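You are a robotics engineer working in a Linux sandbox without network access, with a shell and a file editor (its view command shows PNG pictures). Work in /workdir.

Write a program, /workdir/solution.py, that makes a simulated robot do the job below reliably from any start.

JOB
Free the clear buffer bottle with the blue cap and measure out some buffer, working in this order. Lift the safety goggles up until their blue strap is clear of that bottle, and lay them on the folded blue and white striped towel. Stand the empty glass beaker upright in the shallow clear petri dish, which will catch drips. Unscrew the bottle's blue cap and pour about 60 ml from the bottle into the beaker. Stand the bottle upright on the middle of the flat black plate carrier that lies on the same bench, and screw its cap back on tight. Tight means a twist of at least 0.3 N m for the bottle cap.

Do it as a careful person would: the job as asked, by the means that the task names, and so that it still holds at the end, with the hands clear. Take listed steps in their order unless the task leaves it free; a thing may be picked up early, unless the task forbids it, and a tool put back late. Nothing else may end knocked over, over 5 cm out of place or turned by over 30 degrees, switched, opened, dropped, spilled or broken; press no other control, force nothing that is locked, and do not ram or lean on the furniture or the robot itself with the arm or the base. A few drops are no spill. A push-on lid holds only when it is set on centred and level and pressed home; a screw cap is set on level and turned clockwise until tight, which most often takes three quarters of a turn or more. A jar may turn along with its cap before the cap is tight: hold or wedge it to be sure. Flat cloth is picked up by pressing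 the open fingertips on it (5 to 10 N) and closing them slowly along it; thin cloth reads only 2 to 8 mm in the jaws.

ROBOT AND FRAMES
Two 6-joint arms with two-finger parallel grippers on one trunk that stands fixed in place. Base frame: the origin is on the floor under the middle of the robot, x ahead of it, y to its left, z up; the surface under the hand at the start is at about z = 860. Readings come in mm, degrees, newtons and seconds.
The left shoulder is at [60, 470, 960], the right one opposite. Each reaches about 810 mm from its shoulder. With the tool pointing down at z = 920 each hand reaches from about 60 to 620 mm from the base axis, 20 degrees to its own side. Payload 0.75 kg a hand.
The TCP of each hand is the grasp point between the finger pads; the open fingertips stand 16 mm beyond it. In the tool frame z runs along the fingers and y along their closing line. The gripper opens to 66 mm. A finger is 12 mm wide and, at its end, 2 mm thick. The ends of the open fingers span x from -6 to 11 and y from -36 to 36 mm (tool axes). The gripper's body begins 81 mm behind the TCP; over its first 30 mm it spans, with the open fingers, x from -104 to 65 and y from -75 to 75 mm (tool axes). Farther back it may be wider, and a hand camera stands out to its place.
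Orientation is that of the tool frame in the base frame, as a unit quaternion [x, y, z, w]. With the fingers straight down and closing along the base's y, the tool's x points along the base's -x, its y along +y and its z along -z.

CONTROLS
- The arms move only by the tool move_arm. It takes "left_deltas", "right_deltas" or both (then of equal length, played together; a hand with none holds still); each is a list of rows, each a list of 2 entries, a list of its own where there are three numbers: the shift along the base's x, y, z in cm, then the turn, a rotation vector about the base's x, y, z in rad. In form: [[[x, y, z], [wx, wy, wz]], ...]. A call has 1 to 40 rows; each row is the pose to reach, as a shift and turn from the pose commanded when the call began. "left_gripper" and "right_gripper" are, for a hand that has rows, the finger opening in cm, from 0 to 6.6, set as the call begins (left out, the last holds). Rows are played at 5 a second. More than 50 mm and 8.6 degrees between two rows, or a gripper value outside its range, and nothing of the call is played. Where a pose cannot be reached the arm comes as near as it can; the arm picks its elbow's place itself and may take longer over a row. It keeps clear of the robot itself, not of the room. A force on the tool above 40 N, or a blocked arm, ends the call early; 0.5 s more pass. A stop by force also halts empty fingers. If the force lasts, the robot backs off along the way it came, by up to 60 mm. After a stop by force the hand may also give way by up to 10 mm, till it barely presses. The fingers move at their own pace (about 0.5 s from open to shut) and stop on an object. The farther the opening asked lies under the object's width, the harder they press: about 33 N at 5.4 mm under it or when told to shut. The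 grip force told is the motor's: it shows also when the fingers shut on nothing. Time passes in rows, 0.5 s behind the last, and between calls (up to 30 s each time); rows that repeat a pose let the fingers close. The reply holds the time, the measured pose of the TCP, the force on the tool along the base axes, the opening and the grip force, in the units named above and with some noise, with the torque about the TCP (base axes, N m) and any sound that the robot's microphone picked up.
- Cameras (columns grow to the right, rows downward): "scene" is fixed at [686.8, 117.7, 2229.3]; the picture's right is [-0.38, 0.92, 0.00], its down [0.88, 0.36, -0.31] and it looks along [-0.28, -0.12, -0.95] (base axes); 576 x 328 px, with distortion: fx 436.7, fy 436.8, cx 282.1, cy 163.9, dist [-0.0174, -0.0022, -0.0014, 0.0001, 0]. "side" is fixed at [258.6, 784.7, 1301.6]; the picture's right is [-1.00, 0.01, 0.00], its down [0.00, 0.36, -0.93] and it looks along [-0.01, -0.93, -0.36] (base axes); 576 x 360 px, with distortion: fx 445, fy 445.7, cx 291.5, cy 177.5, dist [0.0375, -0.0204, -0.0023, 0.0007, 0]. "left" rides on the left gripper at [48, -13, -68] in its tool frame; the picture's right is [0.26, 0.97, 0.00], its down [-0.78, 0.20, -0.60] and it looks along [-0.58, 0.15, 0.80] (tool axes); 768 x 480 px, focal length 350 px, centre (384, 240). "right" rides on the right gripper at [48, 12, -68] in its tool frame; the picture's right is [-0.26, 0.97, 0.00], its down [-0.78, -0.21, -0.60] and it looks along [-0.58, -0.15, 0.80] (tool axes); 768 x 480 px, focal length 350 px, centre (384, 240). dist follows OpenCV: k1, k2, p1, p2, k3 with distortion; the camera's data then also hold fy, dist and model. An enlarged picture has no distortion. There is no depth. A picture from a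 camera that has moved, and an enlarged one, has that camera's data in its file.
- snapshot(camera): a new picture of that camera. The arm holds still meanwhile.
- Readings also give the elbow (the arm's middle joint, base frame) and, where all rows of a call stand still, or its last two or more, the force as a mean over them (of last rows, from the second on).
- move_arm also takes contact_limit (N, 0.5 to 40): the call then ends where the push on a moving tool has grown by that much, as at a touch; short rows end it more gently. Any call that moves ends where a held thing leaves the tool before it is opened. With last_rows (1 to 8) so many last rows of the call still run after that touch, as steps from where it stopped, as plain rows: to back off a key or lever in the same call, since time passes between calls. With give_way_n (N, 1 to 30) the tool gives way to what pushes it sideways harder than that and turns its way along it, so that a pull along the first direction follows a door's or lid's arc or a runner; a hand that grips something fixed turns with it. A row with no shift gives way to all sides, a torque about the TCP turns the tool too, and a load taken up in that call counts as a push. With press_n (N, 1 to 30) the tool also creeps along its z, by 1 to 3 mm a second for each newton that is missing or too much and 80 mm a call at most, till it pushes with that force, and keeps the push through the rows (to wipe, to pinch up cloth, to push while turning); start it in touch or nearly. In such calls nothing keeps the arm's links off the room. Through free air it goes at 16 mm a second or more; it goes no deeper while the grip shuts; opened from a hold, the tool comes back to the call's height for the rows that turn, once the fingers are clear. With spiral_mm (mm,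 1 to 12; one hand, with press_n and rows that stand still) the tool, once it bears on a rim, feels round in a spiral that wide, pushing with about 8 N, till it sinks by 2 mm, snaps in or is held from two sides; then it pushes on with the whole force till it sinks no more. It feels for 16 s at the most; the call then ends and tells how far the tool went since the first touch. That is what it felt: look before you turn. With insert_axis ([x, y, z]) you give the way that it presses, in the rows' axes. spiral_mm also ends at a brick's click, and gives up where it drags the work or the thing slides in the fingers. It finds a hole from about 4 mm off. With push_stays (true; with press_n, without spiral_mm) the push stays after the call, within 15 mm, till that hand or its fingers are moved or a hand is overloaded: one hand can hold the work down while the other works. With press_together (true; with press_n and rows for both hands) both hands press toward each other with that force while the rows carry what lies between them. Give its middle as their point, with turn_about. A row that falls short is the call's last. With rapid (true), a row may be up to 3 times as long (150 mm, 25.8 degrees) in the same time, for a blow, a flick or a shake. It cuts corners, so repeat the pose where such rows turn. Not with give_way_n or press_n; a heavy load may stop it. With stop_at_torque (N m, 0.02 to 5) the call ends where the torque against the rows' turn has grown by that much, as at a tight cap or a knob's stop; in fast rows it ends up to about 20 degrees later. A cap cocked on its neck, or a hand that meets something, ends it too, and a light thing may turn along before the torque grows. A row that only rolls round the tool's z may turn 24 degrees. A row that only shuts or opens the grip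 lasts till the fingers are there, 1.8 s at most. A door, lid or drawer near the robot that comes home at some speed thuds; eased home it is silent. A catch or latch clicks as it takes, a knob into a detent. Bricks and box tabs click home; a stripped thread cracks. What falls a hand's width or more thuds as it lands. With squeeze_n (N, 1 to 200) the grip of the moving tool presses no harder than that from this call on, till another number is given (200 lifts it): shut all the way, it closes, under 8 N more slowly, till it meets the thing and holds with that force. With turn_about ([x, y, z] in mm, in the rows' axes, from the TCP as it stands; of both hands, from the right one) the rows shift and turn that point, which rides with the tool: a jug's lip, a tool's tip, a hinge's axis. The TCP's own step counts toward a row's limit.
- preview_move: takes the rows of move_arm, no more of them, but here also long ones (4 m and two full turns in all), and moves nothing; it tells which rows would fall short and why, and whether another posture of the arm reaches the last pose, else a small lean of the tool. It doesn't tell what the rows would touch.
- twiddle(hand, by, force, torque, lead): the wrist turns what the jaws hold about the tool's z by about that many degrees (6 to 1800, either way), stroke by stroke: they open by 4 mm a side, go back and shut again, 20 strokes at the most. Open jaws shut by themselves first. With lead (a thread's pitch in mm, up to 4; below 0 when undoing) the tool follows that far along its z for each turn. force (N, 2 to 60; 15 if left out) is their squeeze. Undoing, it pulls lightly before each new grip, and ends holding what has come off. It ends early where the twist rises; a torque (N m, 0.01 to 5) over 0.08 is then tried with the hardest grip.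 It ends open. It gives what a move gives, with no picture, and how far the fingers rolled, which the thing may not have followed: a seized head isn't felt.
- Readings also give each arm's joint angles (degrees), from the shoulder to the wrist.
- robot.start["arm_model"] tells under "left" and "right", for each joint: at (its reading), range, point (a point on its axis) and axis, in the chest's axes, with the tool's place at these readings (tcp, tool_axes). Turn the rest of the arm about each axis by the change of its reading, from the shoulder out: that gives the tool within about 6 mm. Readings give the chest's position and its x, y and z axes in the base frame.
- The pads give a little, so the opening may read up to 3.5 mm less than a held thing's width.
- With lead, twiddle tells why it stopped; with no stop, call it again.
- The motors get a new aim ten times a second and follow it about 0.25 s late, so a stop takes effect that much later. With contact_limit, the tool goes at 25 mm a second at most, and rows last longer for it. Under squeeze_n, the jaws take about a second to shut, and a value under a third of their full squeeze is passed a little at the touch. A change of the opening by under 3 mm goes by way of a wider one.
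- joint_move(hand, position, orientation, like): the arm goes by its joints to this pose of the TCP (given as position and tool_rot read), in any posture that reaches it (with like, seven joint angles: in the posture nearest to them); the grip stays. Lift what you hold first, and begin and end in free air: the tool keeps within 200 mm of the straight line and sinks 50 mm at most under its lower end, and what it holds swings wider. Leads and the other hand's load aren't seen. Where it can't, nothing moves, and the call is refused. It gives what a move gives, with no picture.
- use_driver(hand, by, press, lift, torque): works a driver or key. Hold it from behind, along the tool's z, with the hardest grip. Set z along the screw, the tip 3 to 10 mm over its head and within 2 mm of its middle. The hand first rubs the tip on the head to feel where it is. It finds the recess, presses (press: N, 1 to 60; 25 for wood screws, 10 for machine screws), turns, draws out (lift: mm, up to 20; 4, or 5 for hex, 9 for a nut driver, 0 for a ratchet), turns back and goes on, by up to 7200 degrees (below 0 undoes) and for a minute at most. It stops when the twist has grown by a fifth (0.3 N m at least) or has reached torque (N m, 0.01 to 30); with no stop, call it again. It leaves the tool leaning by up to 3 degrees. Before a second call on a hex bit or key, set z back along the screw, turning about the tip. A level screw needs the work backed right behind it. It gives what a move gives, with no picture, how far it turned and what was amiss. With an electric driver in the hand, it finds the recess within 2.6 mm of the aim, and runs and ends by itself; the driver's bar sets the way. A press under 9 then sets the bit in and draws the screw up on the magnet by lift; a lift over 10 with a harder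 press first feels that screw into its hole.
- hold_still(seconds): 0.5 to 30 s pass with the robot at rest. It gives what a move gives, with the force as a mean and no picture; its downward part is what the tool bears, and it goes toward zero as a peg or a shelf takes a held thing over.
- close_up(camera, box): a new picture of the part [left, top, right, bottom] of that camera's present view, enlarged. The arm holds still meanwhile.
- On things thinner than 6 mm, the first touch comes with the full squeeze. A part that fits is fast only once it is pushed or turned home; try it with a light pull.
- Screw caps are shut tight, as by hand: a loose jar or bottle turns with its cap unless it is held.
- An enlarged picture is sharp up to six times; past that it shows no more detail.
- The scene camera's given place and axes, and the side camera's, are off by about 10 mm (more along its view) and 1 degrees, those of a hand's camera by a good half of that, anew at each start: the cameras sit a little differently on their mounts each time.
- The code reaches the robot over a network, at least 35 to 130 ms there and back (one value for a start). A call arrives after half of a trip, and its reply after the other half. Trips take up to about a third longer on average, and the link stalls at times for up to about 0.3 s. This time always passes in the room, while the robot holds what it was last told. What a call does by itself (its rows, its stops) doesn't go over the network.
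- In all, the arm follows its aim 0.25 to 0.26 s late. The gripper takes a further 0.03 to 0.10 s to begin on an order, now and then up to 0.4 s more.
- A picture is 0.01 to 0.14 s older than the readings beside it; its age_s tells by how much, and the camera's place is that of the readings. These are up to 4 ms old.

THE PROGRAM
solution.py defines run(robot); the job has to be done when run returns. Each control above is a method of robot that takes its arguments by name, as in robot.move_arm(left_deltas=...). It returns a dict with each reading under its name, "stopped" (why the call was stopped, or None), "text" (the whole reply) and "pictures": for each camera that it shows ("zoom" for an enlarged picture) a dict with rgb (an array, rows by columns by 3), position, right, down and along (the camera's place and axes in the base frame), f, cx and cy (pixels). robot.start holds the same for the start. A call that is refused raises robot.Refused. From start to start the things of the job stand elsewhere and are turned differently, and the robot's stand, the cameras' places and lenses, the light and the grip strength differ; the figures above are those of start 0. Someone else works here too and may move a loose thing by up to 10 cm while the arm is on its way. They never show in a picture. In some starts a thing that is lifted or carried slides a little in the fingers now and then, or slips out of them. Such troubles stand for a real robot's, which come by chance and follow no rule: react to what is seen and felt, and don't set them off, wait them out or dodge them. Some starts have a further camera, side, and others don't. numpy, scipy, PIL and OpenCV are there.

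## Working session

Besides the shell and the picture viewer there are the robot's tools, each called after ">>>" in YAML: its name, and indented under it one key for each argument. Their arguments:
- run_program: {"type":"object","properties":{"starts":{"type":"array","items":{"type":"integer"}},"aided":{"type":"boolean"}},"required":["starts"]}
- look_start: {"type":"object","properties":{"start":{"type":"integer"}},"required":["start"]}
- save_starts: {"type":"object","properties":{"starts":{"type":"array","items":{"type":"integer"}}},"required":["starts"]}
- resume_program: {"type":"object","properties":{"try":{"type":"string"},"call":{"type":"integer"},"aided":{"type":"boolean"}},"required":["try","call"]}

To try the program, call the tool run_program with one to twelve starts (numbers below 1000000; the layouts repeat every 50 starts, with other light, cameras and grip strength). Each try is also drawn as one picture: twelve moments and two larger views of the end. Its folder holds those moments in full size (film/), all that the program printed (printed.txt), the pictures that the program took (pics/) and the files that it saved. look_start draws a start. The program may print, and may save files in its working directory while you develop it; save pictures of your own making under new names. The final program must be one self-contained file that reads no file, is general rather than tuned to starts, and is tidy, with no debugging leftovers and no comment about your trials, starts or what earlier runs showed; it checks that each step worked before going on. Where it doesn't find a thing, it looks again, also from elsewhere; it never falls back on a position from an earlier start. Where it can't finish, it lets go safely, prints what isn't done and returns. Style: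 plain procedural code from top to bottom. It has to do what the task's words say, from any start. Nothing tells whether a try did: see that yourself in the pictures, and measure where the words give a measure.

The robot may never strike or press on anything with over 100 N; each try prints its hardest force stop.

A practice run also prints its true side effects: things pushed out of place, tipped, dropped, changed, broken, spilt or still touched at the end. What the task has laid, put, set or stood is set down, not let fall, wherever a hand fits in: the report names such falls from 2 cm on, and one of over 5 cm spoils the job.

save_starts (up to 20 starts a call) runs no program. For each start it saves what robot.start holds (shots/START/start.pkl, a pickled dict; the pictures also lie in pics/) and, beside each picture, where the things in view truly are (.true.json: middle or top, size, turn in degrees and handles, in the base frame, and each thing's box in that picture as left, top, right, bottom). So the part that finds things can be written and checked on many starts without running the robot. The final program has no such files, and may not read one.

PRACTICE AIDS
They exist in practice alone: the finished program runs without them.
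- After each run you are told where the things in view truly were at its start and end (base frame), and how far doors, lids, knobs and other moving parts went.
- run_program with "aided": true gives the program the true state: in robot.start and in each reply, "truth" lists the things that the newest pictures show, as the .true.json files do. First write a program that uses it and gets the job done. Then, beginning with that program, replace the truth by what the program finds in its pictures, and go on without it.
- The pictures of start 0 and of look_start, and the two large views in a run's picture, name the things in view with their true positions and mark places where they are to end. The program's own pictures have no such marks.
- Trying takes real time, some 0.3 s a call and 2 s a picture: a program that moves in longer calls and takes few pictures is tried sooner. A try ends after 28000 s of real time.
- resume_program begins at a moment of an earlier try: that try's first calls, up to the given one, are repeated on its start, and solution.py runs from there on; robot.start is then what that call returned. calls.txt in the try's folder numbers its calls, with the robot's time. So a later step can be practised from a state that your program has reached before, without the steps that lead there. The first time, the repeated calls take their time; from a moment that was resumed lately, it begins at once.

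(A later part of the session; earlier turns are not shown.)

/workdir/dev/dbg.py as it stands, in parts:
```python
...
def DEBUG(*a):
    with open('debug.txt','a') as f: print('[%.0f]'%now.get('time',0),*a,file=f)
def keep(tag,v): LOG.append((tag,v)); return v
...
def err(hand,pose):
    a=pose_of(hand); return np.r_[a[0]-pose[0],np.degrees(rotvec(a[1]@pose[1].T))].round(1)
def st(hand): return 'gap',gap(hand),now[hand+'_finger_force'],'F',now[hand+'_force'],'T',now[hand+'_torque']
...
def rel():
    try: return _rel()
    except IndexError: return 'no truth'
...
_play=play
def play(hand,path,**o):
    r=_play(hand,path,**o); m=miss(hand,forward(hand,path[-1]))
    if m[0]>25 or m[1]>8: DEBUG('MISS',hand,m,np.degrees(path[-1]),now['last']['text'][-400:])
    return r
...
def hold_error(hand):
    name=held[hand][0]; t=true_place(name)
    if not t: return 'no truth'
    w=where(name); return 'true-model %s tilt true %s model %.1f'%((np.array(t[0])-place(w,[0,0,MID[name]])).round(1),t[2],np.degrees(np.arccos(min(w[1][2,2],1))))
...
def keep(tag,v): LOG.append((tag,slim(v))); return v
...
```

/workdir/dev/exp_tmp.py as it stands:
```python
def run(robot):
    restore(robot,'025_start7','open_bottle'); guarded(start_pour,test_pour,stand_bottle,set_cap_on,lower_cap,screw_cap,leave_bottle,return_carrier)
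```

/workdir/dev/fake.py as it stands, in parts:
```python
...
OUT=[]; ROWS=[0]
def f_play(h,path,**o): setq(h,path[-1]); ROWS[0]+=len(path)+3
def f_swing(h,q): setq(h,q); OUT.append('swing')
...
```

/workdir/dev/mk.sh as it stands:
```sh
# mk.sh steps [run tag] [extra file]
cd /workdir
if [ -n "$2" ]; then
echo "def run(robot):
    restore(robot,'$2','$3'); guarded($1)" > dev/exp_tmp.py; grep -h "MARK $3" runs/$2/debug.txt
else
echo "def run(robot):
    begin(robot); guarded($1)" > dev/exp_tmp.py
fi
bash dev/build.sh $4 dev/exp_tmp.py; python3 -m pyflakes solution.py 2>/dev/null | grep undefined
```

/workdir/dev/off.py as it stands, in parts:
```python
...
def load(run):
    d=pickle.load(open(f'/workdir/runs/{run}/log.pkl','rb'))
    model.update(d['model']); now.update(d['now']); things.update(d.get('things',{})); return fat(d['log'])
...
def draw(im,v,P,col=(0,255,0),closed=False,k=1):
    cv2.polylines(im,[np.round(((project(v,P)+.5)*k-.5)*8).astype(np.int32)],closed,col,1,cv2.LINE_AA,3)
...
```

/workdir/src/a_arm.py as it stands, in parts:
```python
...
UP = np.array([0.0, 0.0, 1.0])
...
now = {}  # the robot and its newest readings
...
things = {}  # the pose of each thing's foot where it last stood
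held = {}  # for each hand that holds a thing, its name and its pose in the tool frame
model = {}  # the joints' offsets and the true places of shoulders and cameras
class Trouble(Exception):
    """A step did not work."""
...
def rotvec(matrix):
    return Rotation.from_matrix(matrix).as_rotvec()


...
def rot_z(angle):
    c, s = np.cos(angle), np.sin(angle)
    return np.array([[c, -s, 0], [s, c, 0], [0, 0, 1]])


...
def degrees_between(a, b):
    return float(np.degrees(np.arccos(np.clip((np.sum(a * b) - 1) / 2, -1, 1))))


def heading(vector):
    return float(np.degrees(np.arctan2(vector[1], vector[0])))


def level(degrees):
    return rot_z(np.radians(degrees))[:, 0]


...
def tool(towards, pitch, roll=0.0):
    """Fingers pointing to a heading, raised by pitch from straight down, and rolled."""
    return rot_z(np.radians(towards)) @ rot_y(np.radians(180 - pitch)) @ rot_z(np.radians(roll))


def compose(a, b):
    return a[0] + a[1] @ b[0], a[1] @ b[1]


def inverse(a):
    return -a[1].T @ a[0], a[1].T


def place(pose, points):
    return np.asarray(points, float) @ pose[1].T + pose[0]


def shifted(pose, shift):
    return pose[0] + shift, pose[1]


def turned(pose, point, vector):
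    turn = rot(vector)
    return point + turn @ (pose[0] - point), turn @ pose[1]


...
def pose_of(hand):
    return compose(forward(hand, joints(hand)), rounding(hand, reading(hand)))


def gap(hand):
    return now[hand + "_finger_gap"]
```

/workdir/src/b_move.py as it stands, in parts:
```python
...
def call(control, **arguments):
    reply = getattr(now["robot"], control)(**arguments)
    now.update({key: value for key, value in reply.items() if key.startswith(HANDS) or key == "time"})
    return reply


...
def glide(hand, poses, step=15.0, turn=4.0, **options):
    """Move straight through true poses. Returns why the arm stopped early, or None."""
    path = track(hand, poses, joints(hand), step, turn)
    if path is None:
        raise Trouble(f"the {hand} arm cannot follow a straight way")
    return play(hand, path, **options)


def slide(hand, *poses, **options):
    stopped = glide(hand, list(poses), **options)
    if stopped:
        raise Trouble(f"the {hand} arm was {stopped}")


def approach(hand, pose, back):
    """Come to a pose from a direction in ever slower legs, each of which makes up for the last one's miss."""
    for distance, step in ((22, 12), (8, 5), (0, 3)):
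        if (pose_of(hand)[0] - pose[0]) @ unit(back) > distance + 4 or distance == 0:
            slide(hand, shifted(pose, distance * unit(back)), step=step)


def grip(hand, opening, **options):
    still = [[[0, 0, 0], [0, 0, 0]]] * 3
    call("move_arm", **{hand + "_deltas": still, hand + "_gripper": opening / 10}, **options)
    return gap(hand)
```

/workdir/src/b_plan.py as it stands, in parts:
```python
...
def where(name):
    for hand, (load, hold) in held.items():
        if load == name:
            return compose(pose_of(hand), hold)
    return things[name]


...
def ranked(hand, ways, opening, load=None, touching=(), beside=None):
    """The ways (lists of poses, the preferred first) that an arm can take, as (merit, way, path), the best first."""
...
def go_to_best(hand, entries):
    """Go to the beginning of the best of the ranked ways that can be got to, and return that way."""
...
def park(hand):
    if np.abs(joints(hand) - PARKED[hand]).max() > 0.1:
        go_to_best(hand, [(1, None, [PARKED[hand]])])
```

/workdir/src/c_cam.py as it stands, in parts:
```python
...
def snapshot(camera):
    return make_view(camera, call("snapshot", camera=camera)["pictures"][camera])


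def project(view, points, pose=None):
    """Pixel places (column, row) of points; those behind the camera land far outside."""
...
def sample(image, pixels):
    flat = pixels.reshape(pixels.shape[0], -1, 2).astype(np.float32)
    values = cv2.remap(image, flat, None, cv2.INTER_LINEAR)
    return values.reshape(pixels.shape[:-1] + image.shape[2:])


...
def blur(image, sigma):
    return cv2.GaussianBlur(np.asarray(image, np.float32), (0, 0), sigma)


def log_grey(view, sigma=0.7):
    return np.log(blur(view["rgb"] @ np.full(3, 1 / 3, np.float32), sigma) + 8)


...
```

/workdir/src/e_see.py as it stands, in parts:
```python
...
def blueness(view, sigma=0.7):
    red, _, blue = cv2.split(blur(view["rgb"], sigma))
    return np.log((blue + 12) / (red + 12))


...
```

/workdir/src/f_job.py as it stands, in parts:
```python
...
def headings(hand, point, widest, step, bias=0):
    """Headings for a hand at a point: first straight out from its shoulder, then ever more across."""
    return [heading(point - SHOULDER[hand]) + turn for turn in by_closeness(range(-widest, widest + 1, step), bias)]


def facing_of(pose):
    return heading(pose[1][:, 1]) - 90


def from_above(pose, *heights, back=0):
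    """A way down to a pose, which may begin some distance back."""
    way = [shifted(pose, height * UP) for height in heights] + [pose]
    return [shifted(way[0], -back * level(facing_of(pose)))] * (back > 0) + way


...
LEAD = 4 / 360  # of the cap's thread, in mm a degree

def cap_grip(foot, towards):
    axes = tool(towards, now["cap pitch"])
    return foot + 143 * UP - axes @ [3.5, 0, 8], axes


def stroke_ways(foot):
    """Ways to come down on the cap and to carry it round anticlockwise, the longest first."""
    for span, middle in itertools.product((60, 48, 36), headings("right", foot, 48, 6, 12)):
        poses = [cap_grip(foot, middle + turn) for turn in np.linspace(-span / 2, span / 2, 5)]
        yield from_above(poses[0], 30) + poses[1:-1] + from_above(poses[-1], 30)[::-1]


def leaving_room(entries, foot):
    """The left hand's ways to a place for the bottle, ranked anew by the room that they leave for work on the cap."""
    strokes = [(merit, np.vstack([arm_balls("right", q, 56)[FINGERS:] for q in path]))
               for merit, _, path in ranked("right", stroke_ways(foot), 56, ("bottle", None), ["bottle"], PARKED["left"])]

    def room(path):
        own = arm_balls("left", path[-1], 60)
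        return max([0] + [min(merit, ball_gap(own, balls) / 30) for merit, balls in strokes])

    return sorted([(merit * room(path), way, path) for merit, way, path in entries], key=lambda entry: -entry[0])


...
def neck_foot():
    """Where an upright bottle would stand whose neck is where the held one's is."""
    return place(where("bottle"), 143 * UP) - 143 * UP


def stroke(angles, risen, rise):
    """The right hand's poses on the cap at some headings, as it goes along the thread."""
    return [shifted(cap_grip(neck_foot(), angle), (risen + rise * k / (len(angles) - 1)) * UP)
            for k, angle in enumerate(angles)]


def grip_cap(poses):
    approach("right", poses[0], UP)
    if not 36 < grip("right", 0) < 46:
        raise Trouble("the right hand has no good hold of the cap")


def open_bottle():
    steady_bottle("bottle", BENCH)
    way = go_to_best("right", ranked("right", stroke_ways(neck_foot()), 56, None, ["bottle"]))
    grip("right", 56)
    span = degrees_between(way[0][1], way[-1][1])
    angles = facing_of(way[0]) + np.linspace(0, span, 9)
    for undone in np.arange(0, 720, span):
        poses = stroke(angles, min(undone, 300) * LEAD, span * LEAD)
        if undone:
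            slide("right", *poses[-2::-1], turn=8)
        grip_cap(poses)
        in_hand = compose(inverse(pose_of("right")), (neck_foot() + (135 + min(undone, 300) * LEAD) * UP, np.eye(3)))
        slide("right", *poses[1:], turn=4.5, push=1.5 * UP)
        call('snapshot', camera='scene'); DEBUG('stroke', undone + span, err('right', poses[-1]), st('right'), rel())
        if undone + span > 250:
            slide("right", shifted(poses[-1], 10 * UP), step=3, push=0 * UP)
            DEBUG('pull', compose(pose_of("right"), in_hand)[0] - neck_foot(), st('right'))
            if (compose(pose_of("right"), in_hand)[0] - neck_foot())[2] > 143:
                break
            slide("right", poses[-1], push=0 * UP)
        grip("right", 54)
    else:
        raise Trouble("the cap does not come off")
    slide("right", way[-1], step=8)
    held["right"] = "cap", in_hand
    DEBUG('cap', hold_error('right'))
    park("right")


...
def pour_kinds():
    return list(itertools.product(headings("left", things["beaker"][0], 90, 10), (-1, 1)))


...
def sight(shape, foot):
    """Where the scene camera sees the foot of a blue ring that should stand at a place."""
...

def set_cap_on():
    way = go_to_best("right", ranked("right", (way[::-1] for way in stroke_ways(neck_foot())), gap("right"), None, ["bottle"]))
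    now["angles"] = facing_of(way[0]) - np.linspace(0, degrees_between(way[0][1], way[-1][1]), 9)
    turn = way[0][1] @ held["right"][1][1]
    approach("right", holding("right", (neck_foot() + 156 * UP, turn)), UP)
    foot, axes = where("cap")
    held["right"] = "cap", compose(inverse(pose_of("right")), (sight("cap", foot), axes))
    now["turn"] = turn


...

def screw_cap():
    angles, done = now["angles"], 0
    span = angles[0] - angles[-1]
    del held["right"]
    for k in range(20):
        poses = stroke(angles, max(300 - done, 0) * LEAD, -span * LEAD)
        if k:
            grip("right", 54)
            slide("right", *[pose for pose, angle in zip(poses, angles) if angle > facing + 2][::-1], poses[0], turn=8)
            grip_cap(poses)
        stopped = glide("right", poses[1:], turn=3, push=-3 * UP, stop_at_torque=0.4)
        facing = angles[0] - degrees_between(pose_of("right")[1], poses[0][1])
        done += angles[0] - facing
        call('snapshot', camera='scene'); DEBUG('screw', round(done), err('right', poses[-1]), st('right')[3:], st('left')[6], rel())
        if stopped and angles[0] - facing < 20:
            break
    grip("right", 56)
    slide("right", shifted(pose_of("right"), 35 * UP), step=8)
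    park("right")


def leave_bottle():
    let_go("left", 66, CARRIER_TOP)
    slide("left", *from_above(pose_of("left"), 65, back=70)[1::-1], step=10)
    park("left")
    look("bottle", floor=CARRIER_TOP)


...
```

```bash
cd /workdir && sed -i 's/^def play(hand,path,\*\*o):/def play(hand,path,push=None,**o):/; s/r=_play(hand,path,\*\*o)/r=_play(hand,path,push,**o)/' dev/dbg.py && sed -i 's/def f_play(h,path,\*\*o)/def f_play(h,path,push=None,**o)/' dev/fake.py && python3 - <<'E'
p='src/f_job.py'; s=open(p).read()
s=s.replace('''list(itertools.product(headings("left", things["beaker"][0], 90, 10), (-1, 1)))''','''[(towards, side) for side in (-1, 1) for towards in headings("left", things["beaker"][0], 60, 10)]''')
open(p,'w').write(s)
E
bash dev/mk.sh start_pour,test_pour,stand_bottle,set_cap_on,lower_cap,screw_cap,leave_bottle,return_carrier 025_start7 open_bottle
```

```text
[318] MARK open_bottle call 208
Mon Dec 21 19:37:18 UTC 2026
```

>>> resume_program:
  try: "025_start7"
  call: 208
  aided: true

```text
start 7: the program ran to its end; ended at 447 s after 74 calls; force stops 0; side effects: bench carrier was pushed out of place; buffer is still touched; buffer/cap is still touched; picture: runs/028_start7/film.png
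truly, at the start (base frame, mm): safety goggles middle [365.0, 50.0, 897.0], turned -90.0 degrees; blotting towel top [273.0, -268.0, 876.0], turned 20.0 degrees; lab beaker middle [303.0, 319.0, 907.0], turned -168.0 degrees; petri dish top [457.0, 217.0, 864.0], turned -170.0 degrees; buffer bottle middle [375.0, 50.0, 934.0], turned -90.0 degrees; bench carrier top [512.0, -244.0, 884.0], turned 153.0 degrees; bottle cap middle [375.0, 50.0, 1003.0], turned -90.0 degrees; blotting towel middle [273.0, -268.0, 868.0], turned 20.0 degrees; petri dish middle [457.0, 217.0, 867.0], turned -170.0 degrees; plate carrier middle [510.0, -248.0, 875.0], turned 153.0 degrees; plate lid middle [570.0, 170.0, 872.0], turned -6.0 degrees; microplate middle [570.0, 170.0, 867.0], turned -6.0 degrees; plate nest middle [570.0, 360.0, 872.0], turned -90.0 degrees
truly, at the end (base frame, mm): safety goggles middle [273.0, -257.0, 913.0], turned -75.0 degrees; blotting towel top [272.0, -267.0, 876.0], turned 20.0 degrees; lab beaker middle [461.0, 218.0, 911.0], turned -167.0 degrees; petri dish top [457.0, 217.0, 864.0], turned -170.0 degrees; buffer bottle middle [482.0, -113.0, 958.0], turned -106.0 degrees; bench carrier top [484.0, -115.0, 884.0], turned 156.0 degrees; bottle cap middle [487.0, -115.0, 1049.0], turned 177.0 degrees; plate carrier middle [482.0, -119.0, 875.0], turned 156.0 degrees; bench plate reader read key middle [671.0, -284.0, 945.0], slid to -0.0 (shut 0.0, open 3.0); bench plate reader open key middle [671.0, -278.0, 1042.0], slid to -0.0 (shut 0.0, open 3.0); blotting towel middle [272.0, -267.0, 868.0], turned 20.0 degrees; bench plate reader tray middle [775.0, -127.0, 924.0], slid to 0.0 (shut 0.0, open 190.0); plate lid middle [570.0, 170.0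, 872.0], turned -6.0 degrees; microplate middle [570.0, 170.0, 867.0], turned -6.0 degrees; petri dish middle [457.0, 217.0, 867.0], turned -170.0 degrees; microplate middle [840.0, 145.0, 1015.0], turned -90.0 degrees
truly, parts that move: bench plate reader tray slides from 0 (shut) to 190 (open) mm: 0 at the start, 0 to 0 on the way, 0 at the end; bench plate reader read key slides from 0 (shut) to 3 (open) mm: -0 at the start, -0 to -0 on the way, -0 at the end; bench plate reader open key slides from 0 (shut) to 3 (open) mm: -0 at the start, -0 to -0 on the way, -0 at the end; incubator door turns from 0 (shut) to 115 (open) degrees: 0 at the start, 0 to 0 on the way, 0 at the end
```

```bash
cd /workdir && cut -c1-230 runs/028_start7/debug.txt | grep -v cpu
```

```text
[329] pour (-32.23119564732913, -1) true-model [-2.2 -0.8  0.5] tilt true 1 model 0.5
[349] watch [ -83.84 -100.59   45.77] 43.78788443133146
[349] MARK start_pour call 217
[355] tilt [-0.8  1.  -0.2] [303.91  63.12 915.4 ] true-model [-1.2  1.1  0.2] tilt true 60 model 60.0
[358] tilt [-1.1  0.5 -0.3] [303.67  63.33 915.87] true-model [-1.   0.4  1. ] tilt true 65 model 65.6
[361] tilt [-1.1  0.1  0.4] [303.71  63.31 916.28] true-model [-1.1  0.6  0.1] tilt true 71 model 71.3
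[364] tilt [-1.   0.5  0.1] [303.69  63.23 916.78] true-model [-1.2  1.2  0.2] tilt true 74 model 74.4
[367] tilt [-0.9  0.9 -0.3] [303.67  63.24 917.08] true-model [-1.3  0.8  0.3] tilt true 76 model 76.7
[369] tilt [-1.  -0.1 -0.2] [303.38  62.75 916.76] true-model [-1.2  0.8  0.2] tilt true 78 model 78.3
[372] tilt [-1. -0. -0.] [303.35  62.87 917.26] true-model [-1.2  0.7  1. ] tilt true 79 model 79.5
[375] tilt [-1.1  0.1  0.1] [303.31  63.19 917.64] true-model [-1.2  1.6  0.8] tilt true 80 model 80.6
[377] tilt [-1.1  0.4  0.2] [303.33  63.27 918.05] true-model [-1.2  1.3  0.6] tilt true 81 model 81.5
[380] tilt [-0.8  0.6  0.5] [303.1   63.38 918.43] true-model [-1.5  1.1  0.2] tilt true 82 model 82.5
[383] tilt [-0.7  0.8  0.9] [303.15  63.45 918.63] true-model [-1.6  0.9  0.8] tilt true 83 model 83.5
[385] tilt [-0.5  0.9  1.1] [303.13  63.47 918.93] true-model [-1.8  0.8  0.5] tilt true 84 model 84.6
[388] tilt [-0.4  0.9  1.2] [303.32  63.67 918.83] true-model [-0.9  0.8  0.4] tilt true 85 model 85.3
[392] tilt [-0.9  0.2  1.3] [303.31  63.73 919.2 ] true-model [-1.2  0.7  0.7] tilt true 60 model 60.3
[413] MARK test_pour call 266
[426] over [ 0.3  0.7  5.3 -0.2 -0.1  0. ] true-model [-4.5  3.6 -4.2] tilt true 3 model 0.2
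[428] down [-0.2  0.4  5.  -0.3 -0.4 -0.2] true-model [-4.1  3.9 -3.9] tilt true 3 model 0.5
[433] take bottle 59.1 [ 0.6  0.   0.4 -0.1 -0.1 -0. ] true-model [-4.2 -0.  -0. ] tilt true 0 model 0.0
[434] sight neck 0.92 [-0.03  3.09  0.  ] [ 487.16 -110.53  884.  ] ([483.0, -113.0, 958.0], -105.0, 0)
[434] MARK stand_bottle call 278
[446] sight cap 0.49 [ 2.23 -7.74  0.  ] [ 489.45 -118.62 1037.61] ([487.0, -115.0, 1049.0], 177.0, 10)
[446] Traceback (most recent call last):
  File "solution.py", line 1533, in guarded
                            ~^^
  File "solution.py", line 1388, in set_cap_on
    held["right"] = "cap", compose(inverse(pose_of("right")), (sight("cap", foot), axes))
                                                               ~~~~~^^^^^^^^^^^^^
  File "solution.py", line 1359, in sight
    raise Trouble(f"the {shape} is not to be seen")
<run_path>.Trouble: the cap is not to be seen
```

```bash
cd /workdir && cat > /tmp/x.py <<'E'
from dev.off import *
A=load('025_start7'); B=load('026_start7'); L=load('028_start7')
ims=[bgr(v) for t,v in A if t=='cap'][1:]+[bgr(v) for t,v in B if t=='whole']+[bgr(v) for t,v in L if t=='whole']+[bgr(v[1]) for t,v in L if t=='sight']
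ims=[cv2.resize(i,(500,312),interpolation=cv2.INTER_AREA) for i in ims]
cv2.imwrite('/tmp/m.png',np.vstack([np.hstack(ims[:3]),np.hstack(ims[3:6])]))
E
cp /tmp/x.py dev/x.py; python3 -m dev.x
```

```text
(no output)
```

View /tmp/m.png

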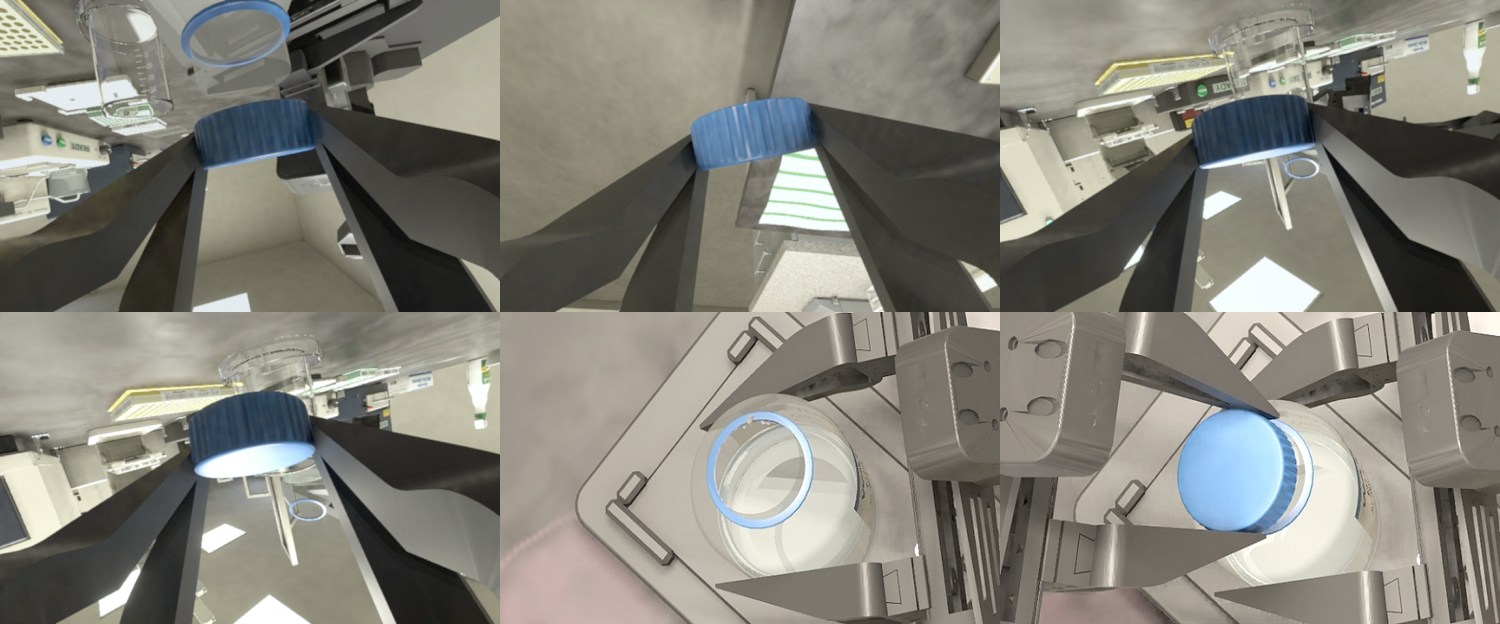

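```bash
cd /workdir && cat >> src/e_see.py <<'E'


def cap_in_hand(view, hold):
    """The cap's pose in the tool frame, from the near edges of its wall in the hand's own view, and how well it fits."""
    camera, middle = model[view["camera"], "camera"], place(hold, 8 * UP)
    near = heading(place(inverse(hold), camera[0]))
    arc = np.array([20.6 * level(near + turn) for turn in np.linspace(-62, 62, 21)])
    walls = np.array([arc + z * UP for z in (-8, 8, -4, 4)]) @ hold[1].T
    blue = np.clip(blueness(view, 1.5) / 0.4, 0, 1)
    best = np.zeros(4)
    for sigma, steps, counts in ((2.5, (1.5, 1.5, 1, 4), (7, 1, 7, 8)), (1.0, (0.4, 0.4, 0.4, 1), (4, 2, 4, 5))):
        edge = sum(np.abs(np.gradient(blur(measure(view), sigma), axis=0)) for measure in (log_grey, blueness))
        edge = np.tanh(edge * sigma * 4)
        tries = best + steps * np.array(list(itertools.product(*[range(-count, count + 1) for count in counts])))
        turns = Rotation.from_euler("y", tries[:, 3:], degrees=True).as_matrix()
        points = np.einsum("nij,wkj->nwki", turns, walls) + (middle + tries[:, :3])[:, None, None]
        pixels = project(view, points, camera)
        scores = sample(edge, pixels[:, :2]).mean((1, 2)) * sample(blue, pixels[:, 2:]).mean((1, 2))
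        best = tries[scores.argmax()]
    return shifted(turned(hold, middle, np.radians([0, best[3], 0])), best[:3]), scores.max()
E
cat > dev/x.py <<'E'
from dev.off import *
import time
A=load('025_start7'); B=load('026_start7'); L=load('028_start7')
V=[v for t,v in A if t=='cap'][1:]+[v for t,v in B if t=='whole']+[v for t,v in L if t=='whole']
ax=tool(0,52); hold=(np.array([3.5,0,8])-ax.T@(8*UP),ax.T); ims=[]
for v in V:
    t=time.time(); h,sc=cap_in_hand(v,hold); print((place(h,8*UP)-place(hold,8*UP)).round(1),np.degrees(rotvec(h[1]@hold[1].T)).round(1),round(sc,2),round(time.time()-t,1))
    im=cv2.resize(bgr(v),None,fx=2,fy=2,interpolation=cv2.INTER_CUBIC); w=dict(v,pose=model['right','camera'])
    for z in(0,16): draw(im,w,place(h,[20.6*level(a)+z*UP for a in range(0,361,6)]),k=2)
    ims.append(im[220:540,540:1040])
cv2.imwrite('/tmp/m.png',np.vstack([np.hstack(ims[:2]),np.hstack(ims[2:4])]))
E
python3 -m dev.x
```

```text
[-1.5  0.   2.8] [0. 1. 0.] 0.74 1.0
[ 1.1 -0.4 -1.8] [0. 2. 0.] 0.7 0.5
[ 0.  -0.4  2. ] [0. 0. 0.] 0.88 0.3
[ 3.4 -1.5  5.8] [ 0. -1.  0.] 0.81 0.3
```

View /tmp/m.png

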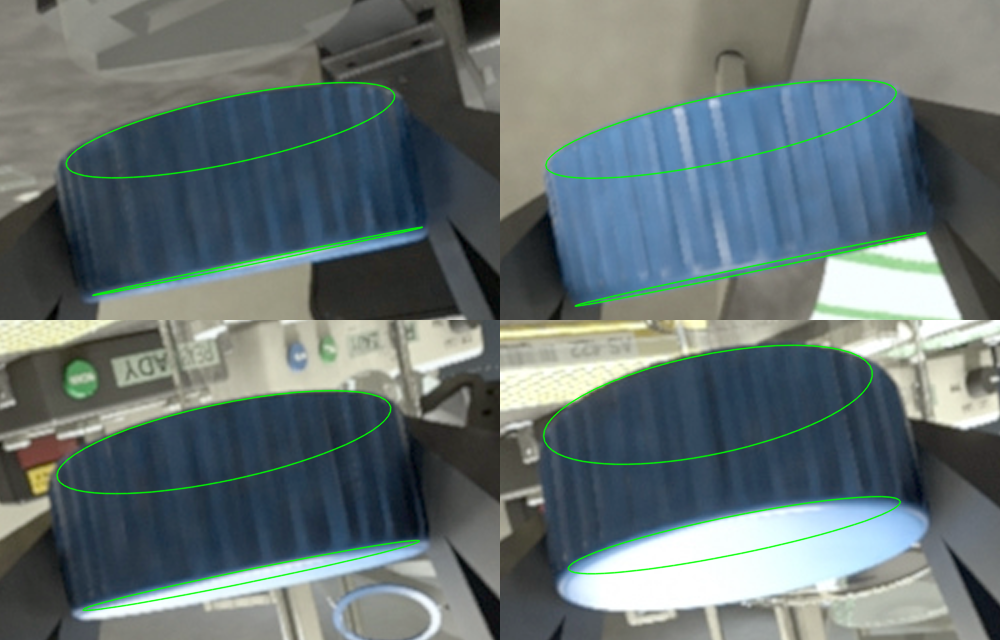

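```bash
cd /workdir && grep -o '"name": "bottle cap"[^}]*' shots/0/pics/000_scene.true.json | head -1 | cut -c1-300; python3 - <<'E'
p='src/e_see.py'; s=open(p).read()
a=s.index('def cap_in_hand')
s=s[:a]+'''def cap_in_hand(view, hold):
    """The cap's pose in the tool frame, from its outline in the hand's own view, and how well that fits."""
    camera, middle = model["right", "camera"], place(hold, 8 * UP)
    near = heading(place(inverse(hold), camera[0]))
    arc = np.array([level(near + turn) for turn in np.linspace(-66, 66, 15)])
    sides = np.array([20.9 * level(near + side * 76) + z * UP for side in (-1, 1) for z in np.linspace(-6, 6, 8)])[:-1]
    # The near edges of the wall, the far edges of top and bottom, and the sides; and the way out of each.
    edges = np.array([20.9 * arc + 7 * UP, 20.9 * arc - 7.8 * UP, 7.8 * UP - 20.2 * arc, -7.8 * UP - 20.9 * arc, sides])
    outward = np.array([[UP] * 15, [-UP] * 15] * 2 + [sides * [1, 1, 0] / 20.9])
    best = np.zeros(4)
    for width, steps, counts in ((0.9, (1.3, 1.2, 1.3, 4), (7, 1, 7, 8)), (0.35, (0.4, 0.4, 0.4, 1), (4, 2, 4, 5))):
        colours = np.dstack([log_grey(view, 2.5 * width), 2 * blueness(view, 2.5 * width)])
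        tries = best + steps * np.array(list(itertools.product(*[range(-count, count + 1) for count in counts])))
        axes = Rotation.from_euler("y", tries[:, 3:], degrees=True).as_matrix() @ hold[1]
        inner, outer = (sample(colours, project(view, np.einsum("nij,ekj->neki", axes, edges + step * outward)
                                                + (middle + tries[:, :3])[:, None, None], camera))
                        for step in (-width, width))
        clear = np.tanh(np.linalg.norm(inner - outer, axis=3) / 0.5).mean(2)
        eye = np.sum((camera[0] - middle - tries[:, :3]) * axes[:, :, 2], 1)
        rims = np.where(np.c_[eye > 8, eye < -8], clear[:, 2:4], clear[:, :2])
        scores = (rims.sum(1) + clear[:, :2].mean(1) + clear[:, 4]) / 4 * np.clip(inner[..., 1] / 0.4, 0, 1)[:, [1, 4]].mean((1, 2))
        best = tries[scores.argmax()]
    return shifted(turned(hold, middle, np.radians([0, best[3], 0])), best[:3]), scores.max()
'''
open(p,'w').write(s)
E
python3 -m dev.x
```

```text
"name": "bottle cap", "centre": [375.0, 50.0, 1003.0], "size": [42.0, 42.0, 16.0], "yaw": -90.0, "tilt": 0, "foot_top_z": [995.0, 1011.0], "box": [296, 188, 311, 204]
[-0.9  0.  -0. ] [ 0. -1.  0.] 0.84 1.4
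[ 1.7  0.  -4.3] [0. 1. 0.] 0.83 0.6
[ 0.8 -0.4  1.4] [0. 3. 0.] 0.8 0.7
[ 3.4  0.  -2.1] [  0. -10.   0.] 0.8 0.9
```

View /tmp/m.png

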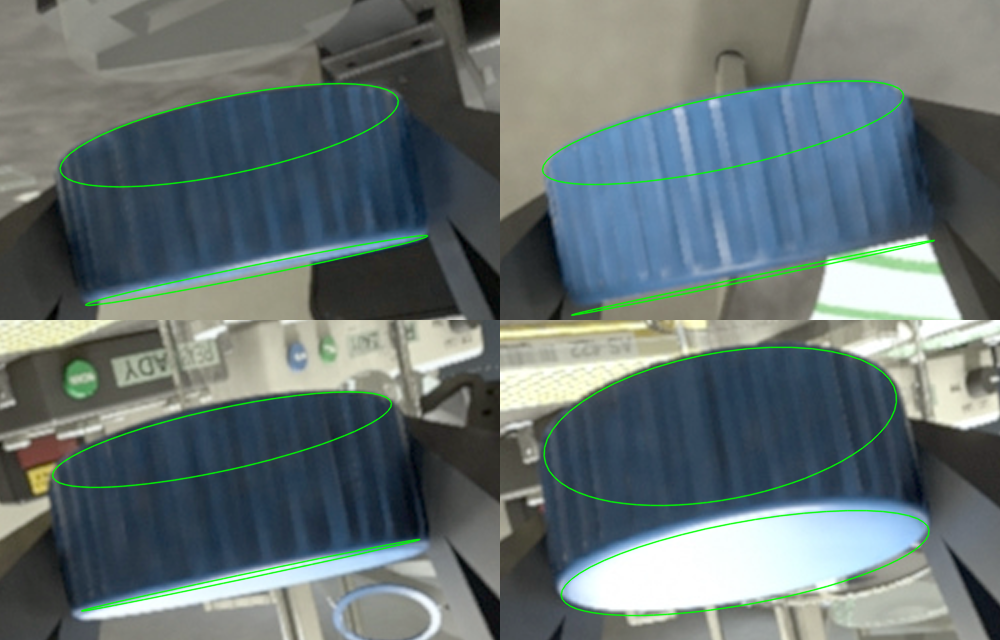

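```bash
cd /workdir && python3 - <<'E'
p='src/e_see.py'; s=open(p).read()
a=s.index('    sides = np.array([20.9'); b=s.index('    best = np.zeros(4)')
s=s[:a]+'''    sides = np.array([level(near + side * 76) for side in (-1, 1) for _ in range(7)])
    # The near edges of top and bottom, their far edges, the wall's upper end and its sides; and the way out of each.
    edges = np.array([20.3 * arc + 7.8 * UP, 20.7 * arc - 7.8 * UP, 7.8 * UP - 20.3 * arc, -7.8 * UP - 20.7 * arc,
                      21 * arc + 6.5 * UP, 21 * sides + np.outer(np.tile(np.linspace(-6, 5, 7), 2), UP)])
    outward = np.array([[UP] * 14, [-UP] * 14] * 2 + [[UP] * 14, sides])
'''+s[b:]
s=s.replace('np.linspace(-66, 66, 15)','np.linspace(-66, 66, 14)')
s=s.replace('''scores = (rims.sum(1) + clear[:, :2].mean(1) + clear[:, 4]) / 4 * np.clip(inner[..., 1] / 0.4, 0, 1)[:, [1, 4]].mean((1, 2))''',
'''blue = np.clip(inner[:, [1, 5], :, 1] / 0.4, 0, 1).mean((1, 2))
        scores = (rims.sum(1) + clear[:, 4] / 2 + 1.5 * clear[:, 5]) / 4 * blue''')
open(p,'w').write(s)

p='src/f_job.py'; s=open(p).read()
a=s.index('def cap_grip'); b=s.index('def leaving_room')
s=s[:a]+'''def cap_grip(foot, towards):
    """The right hand's pose on the level cap of a bottle: as it holds the cap, or else as it is to grip it."""
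    axes = tool(0, now["cap pitch"])
    on_cap = inverse(held["right"][1]) if "right" in held else (8 * UP - axes @ [3.5, 0, 8], axes)
    return compose((foot + 135 * UP, rot_z(np.radians(towards - facing_of(on_cap)))), on_cap)


def stroke_ways(foot, sense):
    """Ways to come down on the cap and to carry it round, the longest first; a sense of 1 is anticlockwise."""
    for span, middle in itertools.product((60, 48, 36), headings("right", foot, 48, 6, 12)):
        poses = [cap_grip(foot, middle + sense * turn) for turn in np.linspace(-span / 2, span / 2, 5)]
        yield from_above(poses[0], 30, back=45 * ("right" in held)) + poses[1:-1] + from_above(poses[-1], 30)[::-1]


'''+s[b:]
s=s.replace('stroke_ways(foot), 56','stroke_ways(foot, 1), 56').replace('stroke_ways(neck_foot()), 56','stroke_ways(neck_foot(), 1), 56')
a=s.index('def set_cap_on'); b=s.index('def screw_cap')
s=s[:a]+'''def check_cap():
    """See how the cap sits in the fingers. Returns by how many degrees it has tipped in them."""
    before = held["right"][1]
    view = snapshot("right")
    hold, score = cap_in_hand(view, before)
    keep('cap', (view, before, hold))
    if score < 0.5:
        raise Trouble("the cap is not to be seen in the hand")
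    held["right"] = "cap", hold
    DEBUG('cap in hand', round(score, 2), place(hold, 8 * UP) - place(before, 8 * UP), round(degrees_between(before[1], hold[1])), hold_error('right'))
    return degrees_between(before[1], hold[1])


def set_cap_on():
    check_cap()
    for _ in range(3):
        way = go_to_best("right", ranked("right", stroke_ways(neck_foot(), -1), gap("right"), None, ["bottle"]))
        if check_cap() < 3:
            break
    now["angles"] = facing_of(way[0]) - np.linspace(0, degrees_between(way[0][1], way[-1][1]), 9)
    foot, axes = where("cap")
    held["right"] = "cap", compose(inverse(pose_of("right")), (sight("cap", foot), axes))


def lower_cap(offset=0 * UP, tilt=0 * UP):
    pose = turned(shifted(cap_grip(neck_foot(), now["angles"][0]), offset), neck_foot() + 143 * UP, np.radians(tilt))
    slide("right", shifted(pose, 28 * UP), step=10)
    approach("right", shifted(pose, 16 * UP), UP)
    DEBUG('over neck', offset, tilt, where('cap')[0] - neck_foot(), rel())
    slide("right", shifted(pose, 3 * UP), step=1.5, push=-4 * UP)
    DEBUG('  on neck', where('cap')[0] - neck_foot(), rel(), st('right')[4])


def test_lower():
    a = level(now["angles"][0]); b = np.cross(UP, a)
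    for offset, tilt in ((0 * a, 0 * a), (2 * a, 0 * a), (-2 * a, 0 * a), (2 * b, 0 * a), (3.5 * a, 0 * a), (-3.5 * b, 0 * a), (0 * a, 4 * b), (0 * a, -7 * b), (-5 * a, 0 * a)):
        lower_cap(offset, tilt)
        slide("right", shifted(pose_of("right"), 12 * UP), step=3, push=0 * UP)
        slide("right", shifted(pose_of("right"), 15 * UP), step=5)
        check_cap()
        slide("right", from_above(cap_grip(neck_foot(), now["angles"][0]), 30, back=45)[0])
        foot, axes = where("cap")
        held["right"] = "cap", compose(inverse(pose_of("right")), (sight("cap", foot), axes))


'''+s[b:]
a=s.index('def screw_cap'); b=s.index('def leave_bottle')
s=s[:a]+'''def screw_cap():
    angles, done = now["angles"], 0
    span = angles[0] - angles[-1]
    for k in range(20):
        if k == 1:
            del held["right"]
        poses = stroke(angles, max(300 - done, 0) * LEAD, -span * LEAD)
        if k:
            grip("right", 54)
            slide("right", *[pose for pose, angle in zip(poses, angles) if angle > facing + 2][::-1], poses[0], turn=8)
            grip_cap(poses)
        stopped = glide("right", poses[1:], turn=3, push=-3 * UP, stop_at_torque=0.4)
        facing = angles[0] - degrees_between(pose_of("right")[1], poses[0][1])
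        done += angles[0] - facing
        call('snapshot', camera='scene'); DEBUG('screw', round(done), err('right', poses[-1]), st('right')[6], st('left')[6], rel())
        if stopped and angles[0] - facing < 20:
            break
    grip("right", 56)
    slide("right", shifted(pose_of("right"), 35 * UP), step=8)
    park("right")


'''+s[b:]
open(p,'w').write(s)
E
python3 -m dev.x; bash dev/mk.sh set_cap_on,test_lower 028_start7 stand_bottle
```

```text
[434] MARK stand_bottle call 278
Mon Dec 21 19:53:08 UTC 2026Traceback (most recent call last):
  File "<frozen runpy>", line 203, in _run_module_as_main
  File "<frozen runpy>", line 88, in _run_code
  File "/workdir/dev/x.py", line 7, in <module>
    t=time.time(); h,sc=cap_in_hand(v,hold); print((place(h,8*UP)-place(hold,8*UP)).round(1),np.degrees(rotvec(h[1]@hold[1].T)).round(1),round(sc,2),round(time.time()-t,1))
                        ~~~~~~~~~~~^^^^^^^^
  File "/workdir/src/e_see.py", line 215, in cap_in_hand
    scores = (rims.sum(1) + clear[:, 4] / 2 + 1.5 * clear[:, 5]) / 4 * blue
             ~~~~~~~~~~~~~~~~~~~~~~~~~~~~~~~~~~~~~~~~~~~~~~~~~~~~~~~~^~~~~~
ValueError: operands could not be broadcast together with shapes (11475,) (2,) 
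```

>>> resume_program:
  try: "028_start7"
  call: 278
  aided: true

```text
start 7: the program ran to its end; ended at 434 s after 1 calls; force stops 0; side effects: bench carrier was pushed out of place; buffer is still touched; buffer/cap is still touched; picture: runs/029_start7/film.png
truly, at the start (base frame, mm): safety goggles middle [365.0, 50.0, 897.0], turned -90.0 degrees; blotting towel top [273.0, -268.0, 876.0], turned 20.0 degrees; lab beaker middle [303.0, 319.0, 907.0], turned -168.0 degrees; petri dish top [457.0, 217.0, 864.0], turned -170.0 degrees; buffer bottle middle [375.0, 50.0, 934.0], turned -90.0 degrees; bench carrier top [512.0, -244.0, 884.0], turned 153.0 degrees; bottle cap middle [375.0, 50.0, 1003.0], turned -90.0 degrees; blotting towel middle [273.0, -268.0, 868.0], turned 20.0 degrees; petri dish middle [457.0, 217.0, 867.0], turned -170.0 degrees; plate carrier middle [510.0, -248.0, 875.0], turned 153.0 degrees; plate lid middle [570.0, 170.0, 872.0], turned -6.0 degrees; microplate middle [570.0, 170.0, 867.0], turned -6.0 degrees; plate nest middle [570.0, 360.0, 872.0], turned -90.0 degrees
truly, at the end (base frame, mm): safety goggles middle [273.0, -257.0, 913.0], turned -75.0 degrees; blotting towel top [272.0, -267.0, 876.0], turned 20.0 degrees; lab beaker middle [461.0, 218.0, 911.0], turned -167.0 degrees; petri dish top [457.0, 217.0, 864.0], turned -170.0 degrees; buffer bottle middle [482.0, -114.0, 958.0], turned -104.0 degrees; bench carrier top [484.0, -115.0, 884.0], turned 156.0 degrees; bottle cap middle [145.0, -650.0, 1153.0], turned 17.0 degrees; plate carrier middle [482.0, -119.0, 875.0], turned 156.0 degrees; bench plate reader read key middle [671.0, -284.0, 945.0], slid to -0.0 (shut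 0.0, open 3.0); bench plate reader open key middle [671.0, -278.0, 1042.0], slid to -0.0 (shut 0.0, open 3.0); blotting towel middle [272.0, -267.0, 868.0], turned 20.0 degrees; bench plate reader tray middle [775.0, -127.0, 924.0], slid to 0.0 (shut 0.0, open 190.0); plate lid middle [570.0, 170.0, 872.0], turned -6.0 degrees; microplate middle [570.0, 170.0, 867.0], turned -6.0 degrees; petri dish middle [457.0, 217.0, 867.0], turned -170.0 degrees; microplate middle [840.0, 145.0, 937.0], turned -90.0 degrees
truly, parts that move: bench plate reader tray slides from 0 (shut) to 190 (open) mm: 0 at the start, 0 to 0 on the way, 0 at the end; bench plate reader read key slides from 0 (shut) to 3 (open) mm: -0 at the start, -0 to -0 on the way, -0 at the end; bench plate reader open key slides from 0 (shut) to 3 (open) mm: -0 at the start, -0 to -0 on the way, -0 at the end
```

```bash
cd /workdir && cut -c1-200 runs/029_start7/debug.txt | grep -v cpu
```

```text
[434] Traceback (most recent call last):
  File "solution.py", line 1590, in guarded
                            ~^^
  File "solution.py", line 1425, in set_cap_on
    check_cap()
    ~~~~~~~~~^^
  File "solution.py", line 1415, in check_cap
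    hold, score = cap_in_hand(view, before)
                  ~~~~~~~~~~~^^^^^^^^^^^^^^
  File "solution.py", line 962, in cap_in_hand
    scores = (rims.sum(1) + clear[:, 4] / 2 + 1.5 * clear[:, 5]) / 4 * blue
             ~~~~~~~~~~~~~~~~~~~~~~~~~~~~~~~~~~~~~~~~~~~~~~~~~~~~~~~~^~~~~~
ValueError: operands could not be broadcast together with shapes (11475,) (2,) 
```

```bash
cd /workdir && sed -i 's/np.clip(inner\[:, \[1, 5\], :, 1\] \/ 0.4, 0, 1)/np.clip(inner[:, 1::4, :, 1] \/ 0.4, 0, 1)/' src/e_see.py && python3 -m dev.x; echo 'def resteady(): steady_bottle("neck", CARRIER_TOP)' >> dev/dbg.py; bash dev/mk.sh resteady,set_cap_on,test_lower 028_start7 stand_bottle
```

```text
[-0.5  0.  -0.8] [0. 0. 0.] 0.82 1.8
[ 1.3  0.  -3. ] [0. 1. 0.] 0.85 1.0
[ 0.8  0.  -1.7] [ 0. -1.  0.] 0.77 1.2
[ 3.9  0.  -2.6] [ 0. -9.  0.] 0.8 0.8
[434] MARK stand_bottle call 278
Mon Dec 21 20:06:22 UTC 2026
```

>>> resume_program:
  try: "028_start7"
  call: 278
  aided: true

```text
start 7: the program ran to its end; ended at 458 s after 9 calls; force stops 0; side effects: bench carrier was pushed out of place; buffer is still touched; buffer/cap is still touched; picture: runs/030_start7/film.png
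truly, at the start (base frame, mm): safety goggles middle [365.0, 50.0, 897.0], turned -90.0 degrees; blotting towel top [273.0, -268.0, 876.0], turned 20.0 degrees; lab beaker middle [303.0, 319.0, 907.0], turned -168.0 degrees; petri dish top [457.0, 217.0, 864.0], turned -170.0 degrees; buffer bottle middle [375.0, 50.0, 934.0], turned -90.0 degrees; bench carrier top [512.0, -244.0, 884.0], turned 153.0 degrees; bottle cap middle [375.0, 50.0, 1003.0], turned -90.0 degrees; blotting towel middle [273.0, -268.0, 868.0], turned 20.0 degrees; petri dish middle [457.0, 217.0, 867.0], turned -170.0 degrees; plate carrier middle [510.0, -248.0, 875.0], turned 153.0 degrees; plate lid middle [570.0, 170.0, 872.0], turned -6.0 degrees; microplate middle [570.0, 170.0, 867.0], turned -6.0 degrees; plate nest middle [570.0, 360.0, 872.0], turned -90.0 degrees
truly, at the end (base frame, mm): safety goggles middle [273.0, -257.0, 913.0], turned -75.0 degrees; blotting towel top [272.0, -267.0, 876.0], turned 20.0 degrees; lab beaker middle [461.0, 218.0, 911.0], turned -167.0 degrees; petri dish top [457.0, 217.0, 864.0], turned -170.0 degrees; buffer bottle middle [482.0, -114.0, 958.0], turned -104.0 degrees; bench carrier top [484.0, -115.0, 884.0], turned 156.0 degrees; bottle cap middle [236.0, -402.0, 1158.0], turned 101.0 degrees; plate carrier middle [482.0, -119.0, 875.0], turned 156.0 degrees; bench plate reader read key middle [671.0, -284.0, 945.0], slid to -0.0 (shut 0.0, open 3.0); bench plate reader open key middle [671.0, -278.0, 1042.0], slid to -0.0 (shut 0.0, open 3.0); blotting towel middle [272.0, -267.0, 868.0], turned 20.0 degrees; bench plate reader tray middle [775.0, -127.0, 924.0], slid to 0.0 (shut 0.0, open 190.0); plate lid middle [570.0, 170.0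, 872.0], turned -6.0 degrees; microplate middle [570.0, 170.0, 867.0], turned -6.0 degrees; petri dish middle [457.0, 217.0, 867.0], turned -170.0 degrees
truly, parts that move: bench plate reader read key slides from 0 (shut) to 3 (open) mm: -0 at the start, -0 to -0 on the way, -0 at the end; bench plate reader open key slides from 0 (shut) to 3 (open) mm: -0 at the start, -0 to -0 on the way, -0 at the end; bench plate reader tray slides from 0 (shut) to 190 (open) mm: 0 at the start, 0 to 0 on the way, 0 at the end; incubator door turns from 0 (shut) to 115 (open) degrees: 0 at the start, 0 to 0 on the way, 0 at the end
```

```bash
cd /workdir && cut -c1-200 runs/030_start7/debug.txt | grep -v cpu
```

```text
[435] sight neck 0.95 [ 0.12 -0.17  0.  ] [ 486.57 -111.16  884.  ] ([482.0, -114.0, 958.0], -104.0, 0)
[435] MARK resteady call 280
[435] cap in hand 0.71 [-0.9 -0.4 -5.6] 2 true-model [-2.2  1.6  1.1] tilt true 49 model 54.6
[449] cap in hand 0.8 [-1.3  0.4 -1.7] 6 true-model [-1.5  0.6 -0. ] tilt true 6 model 6.3
[458] ^^^^^^^^^^^
         like=np.insert(np.degrees(motor * motor_signs(hand)), 2, 0).tolist())
         ^^^^^^^^^^^^^^^^^^^^^^^^^^^^^^^^^^^^^^^^^^^^^^^^^^^^^^^^^^^^^^^^^^^^^
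  File "solution.py", line 1585, in call
    return _call2(control,**a)
  File "solution.py", line 1536, in call
    r=_call(control,**a); now['last']={k:v for k,v in r.items() if k!='pictures'}
  File "solution.py", line 190, in call
    reply = getattr(now["robot"], control)(**arguments)
    return self._answer()
           ~~~~~~~~~~~~^^
Refused: it found no way there; nothing moved
```

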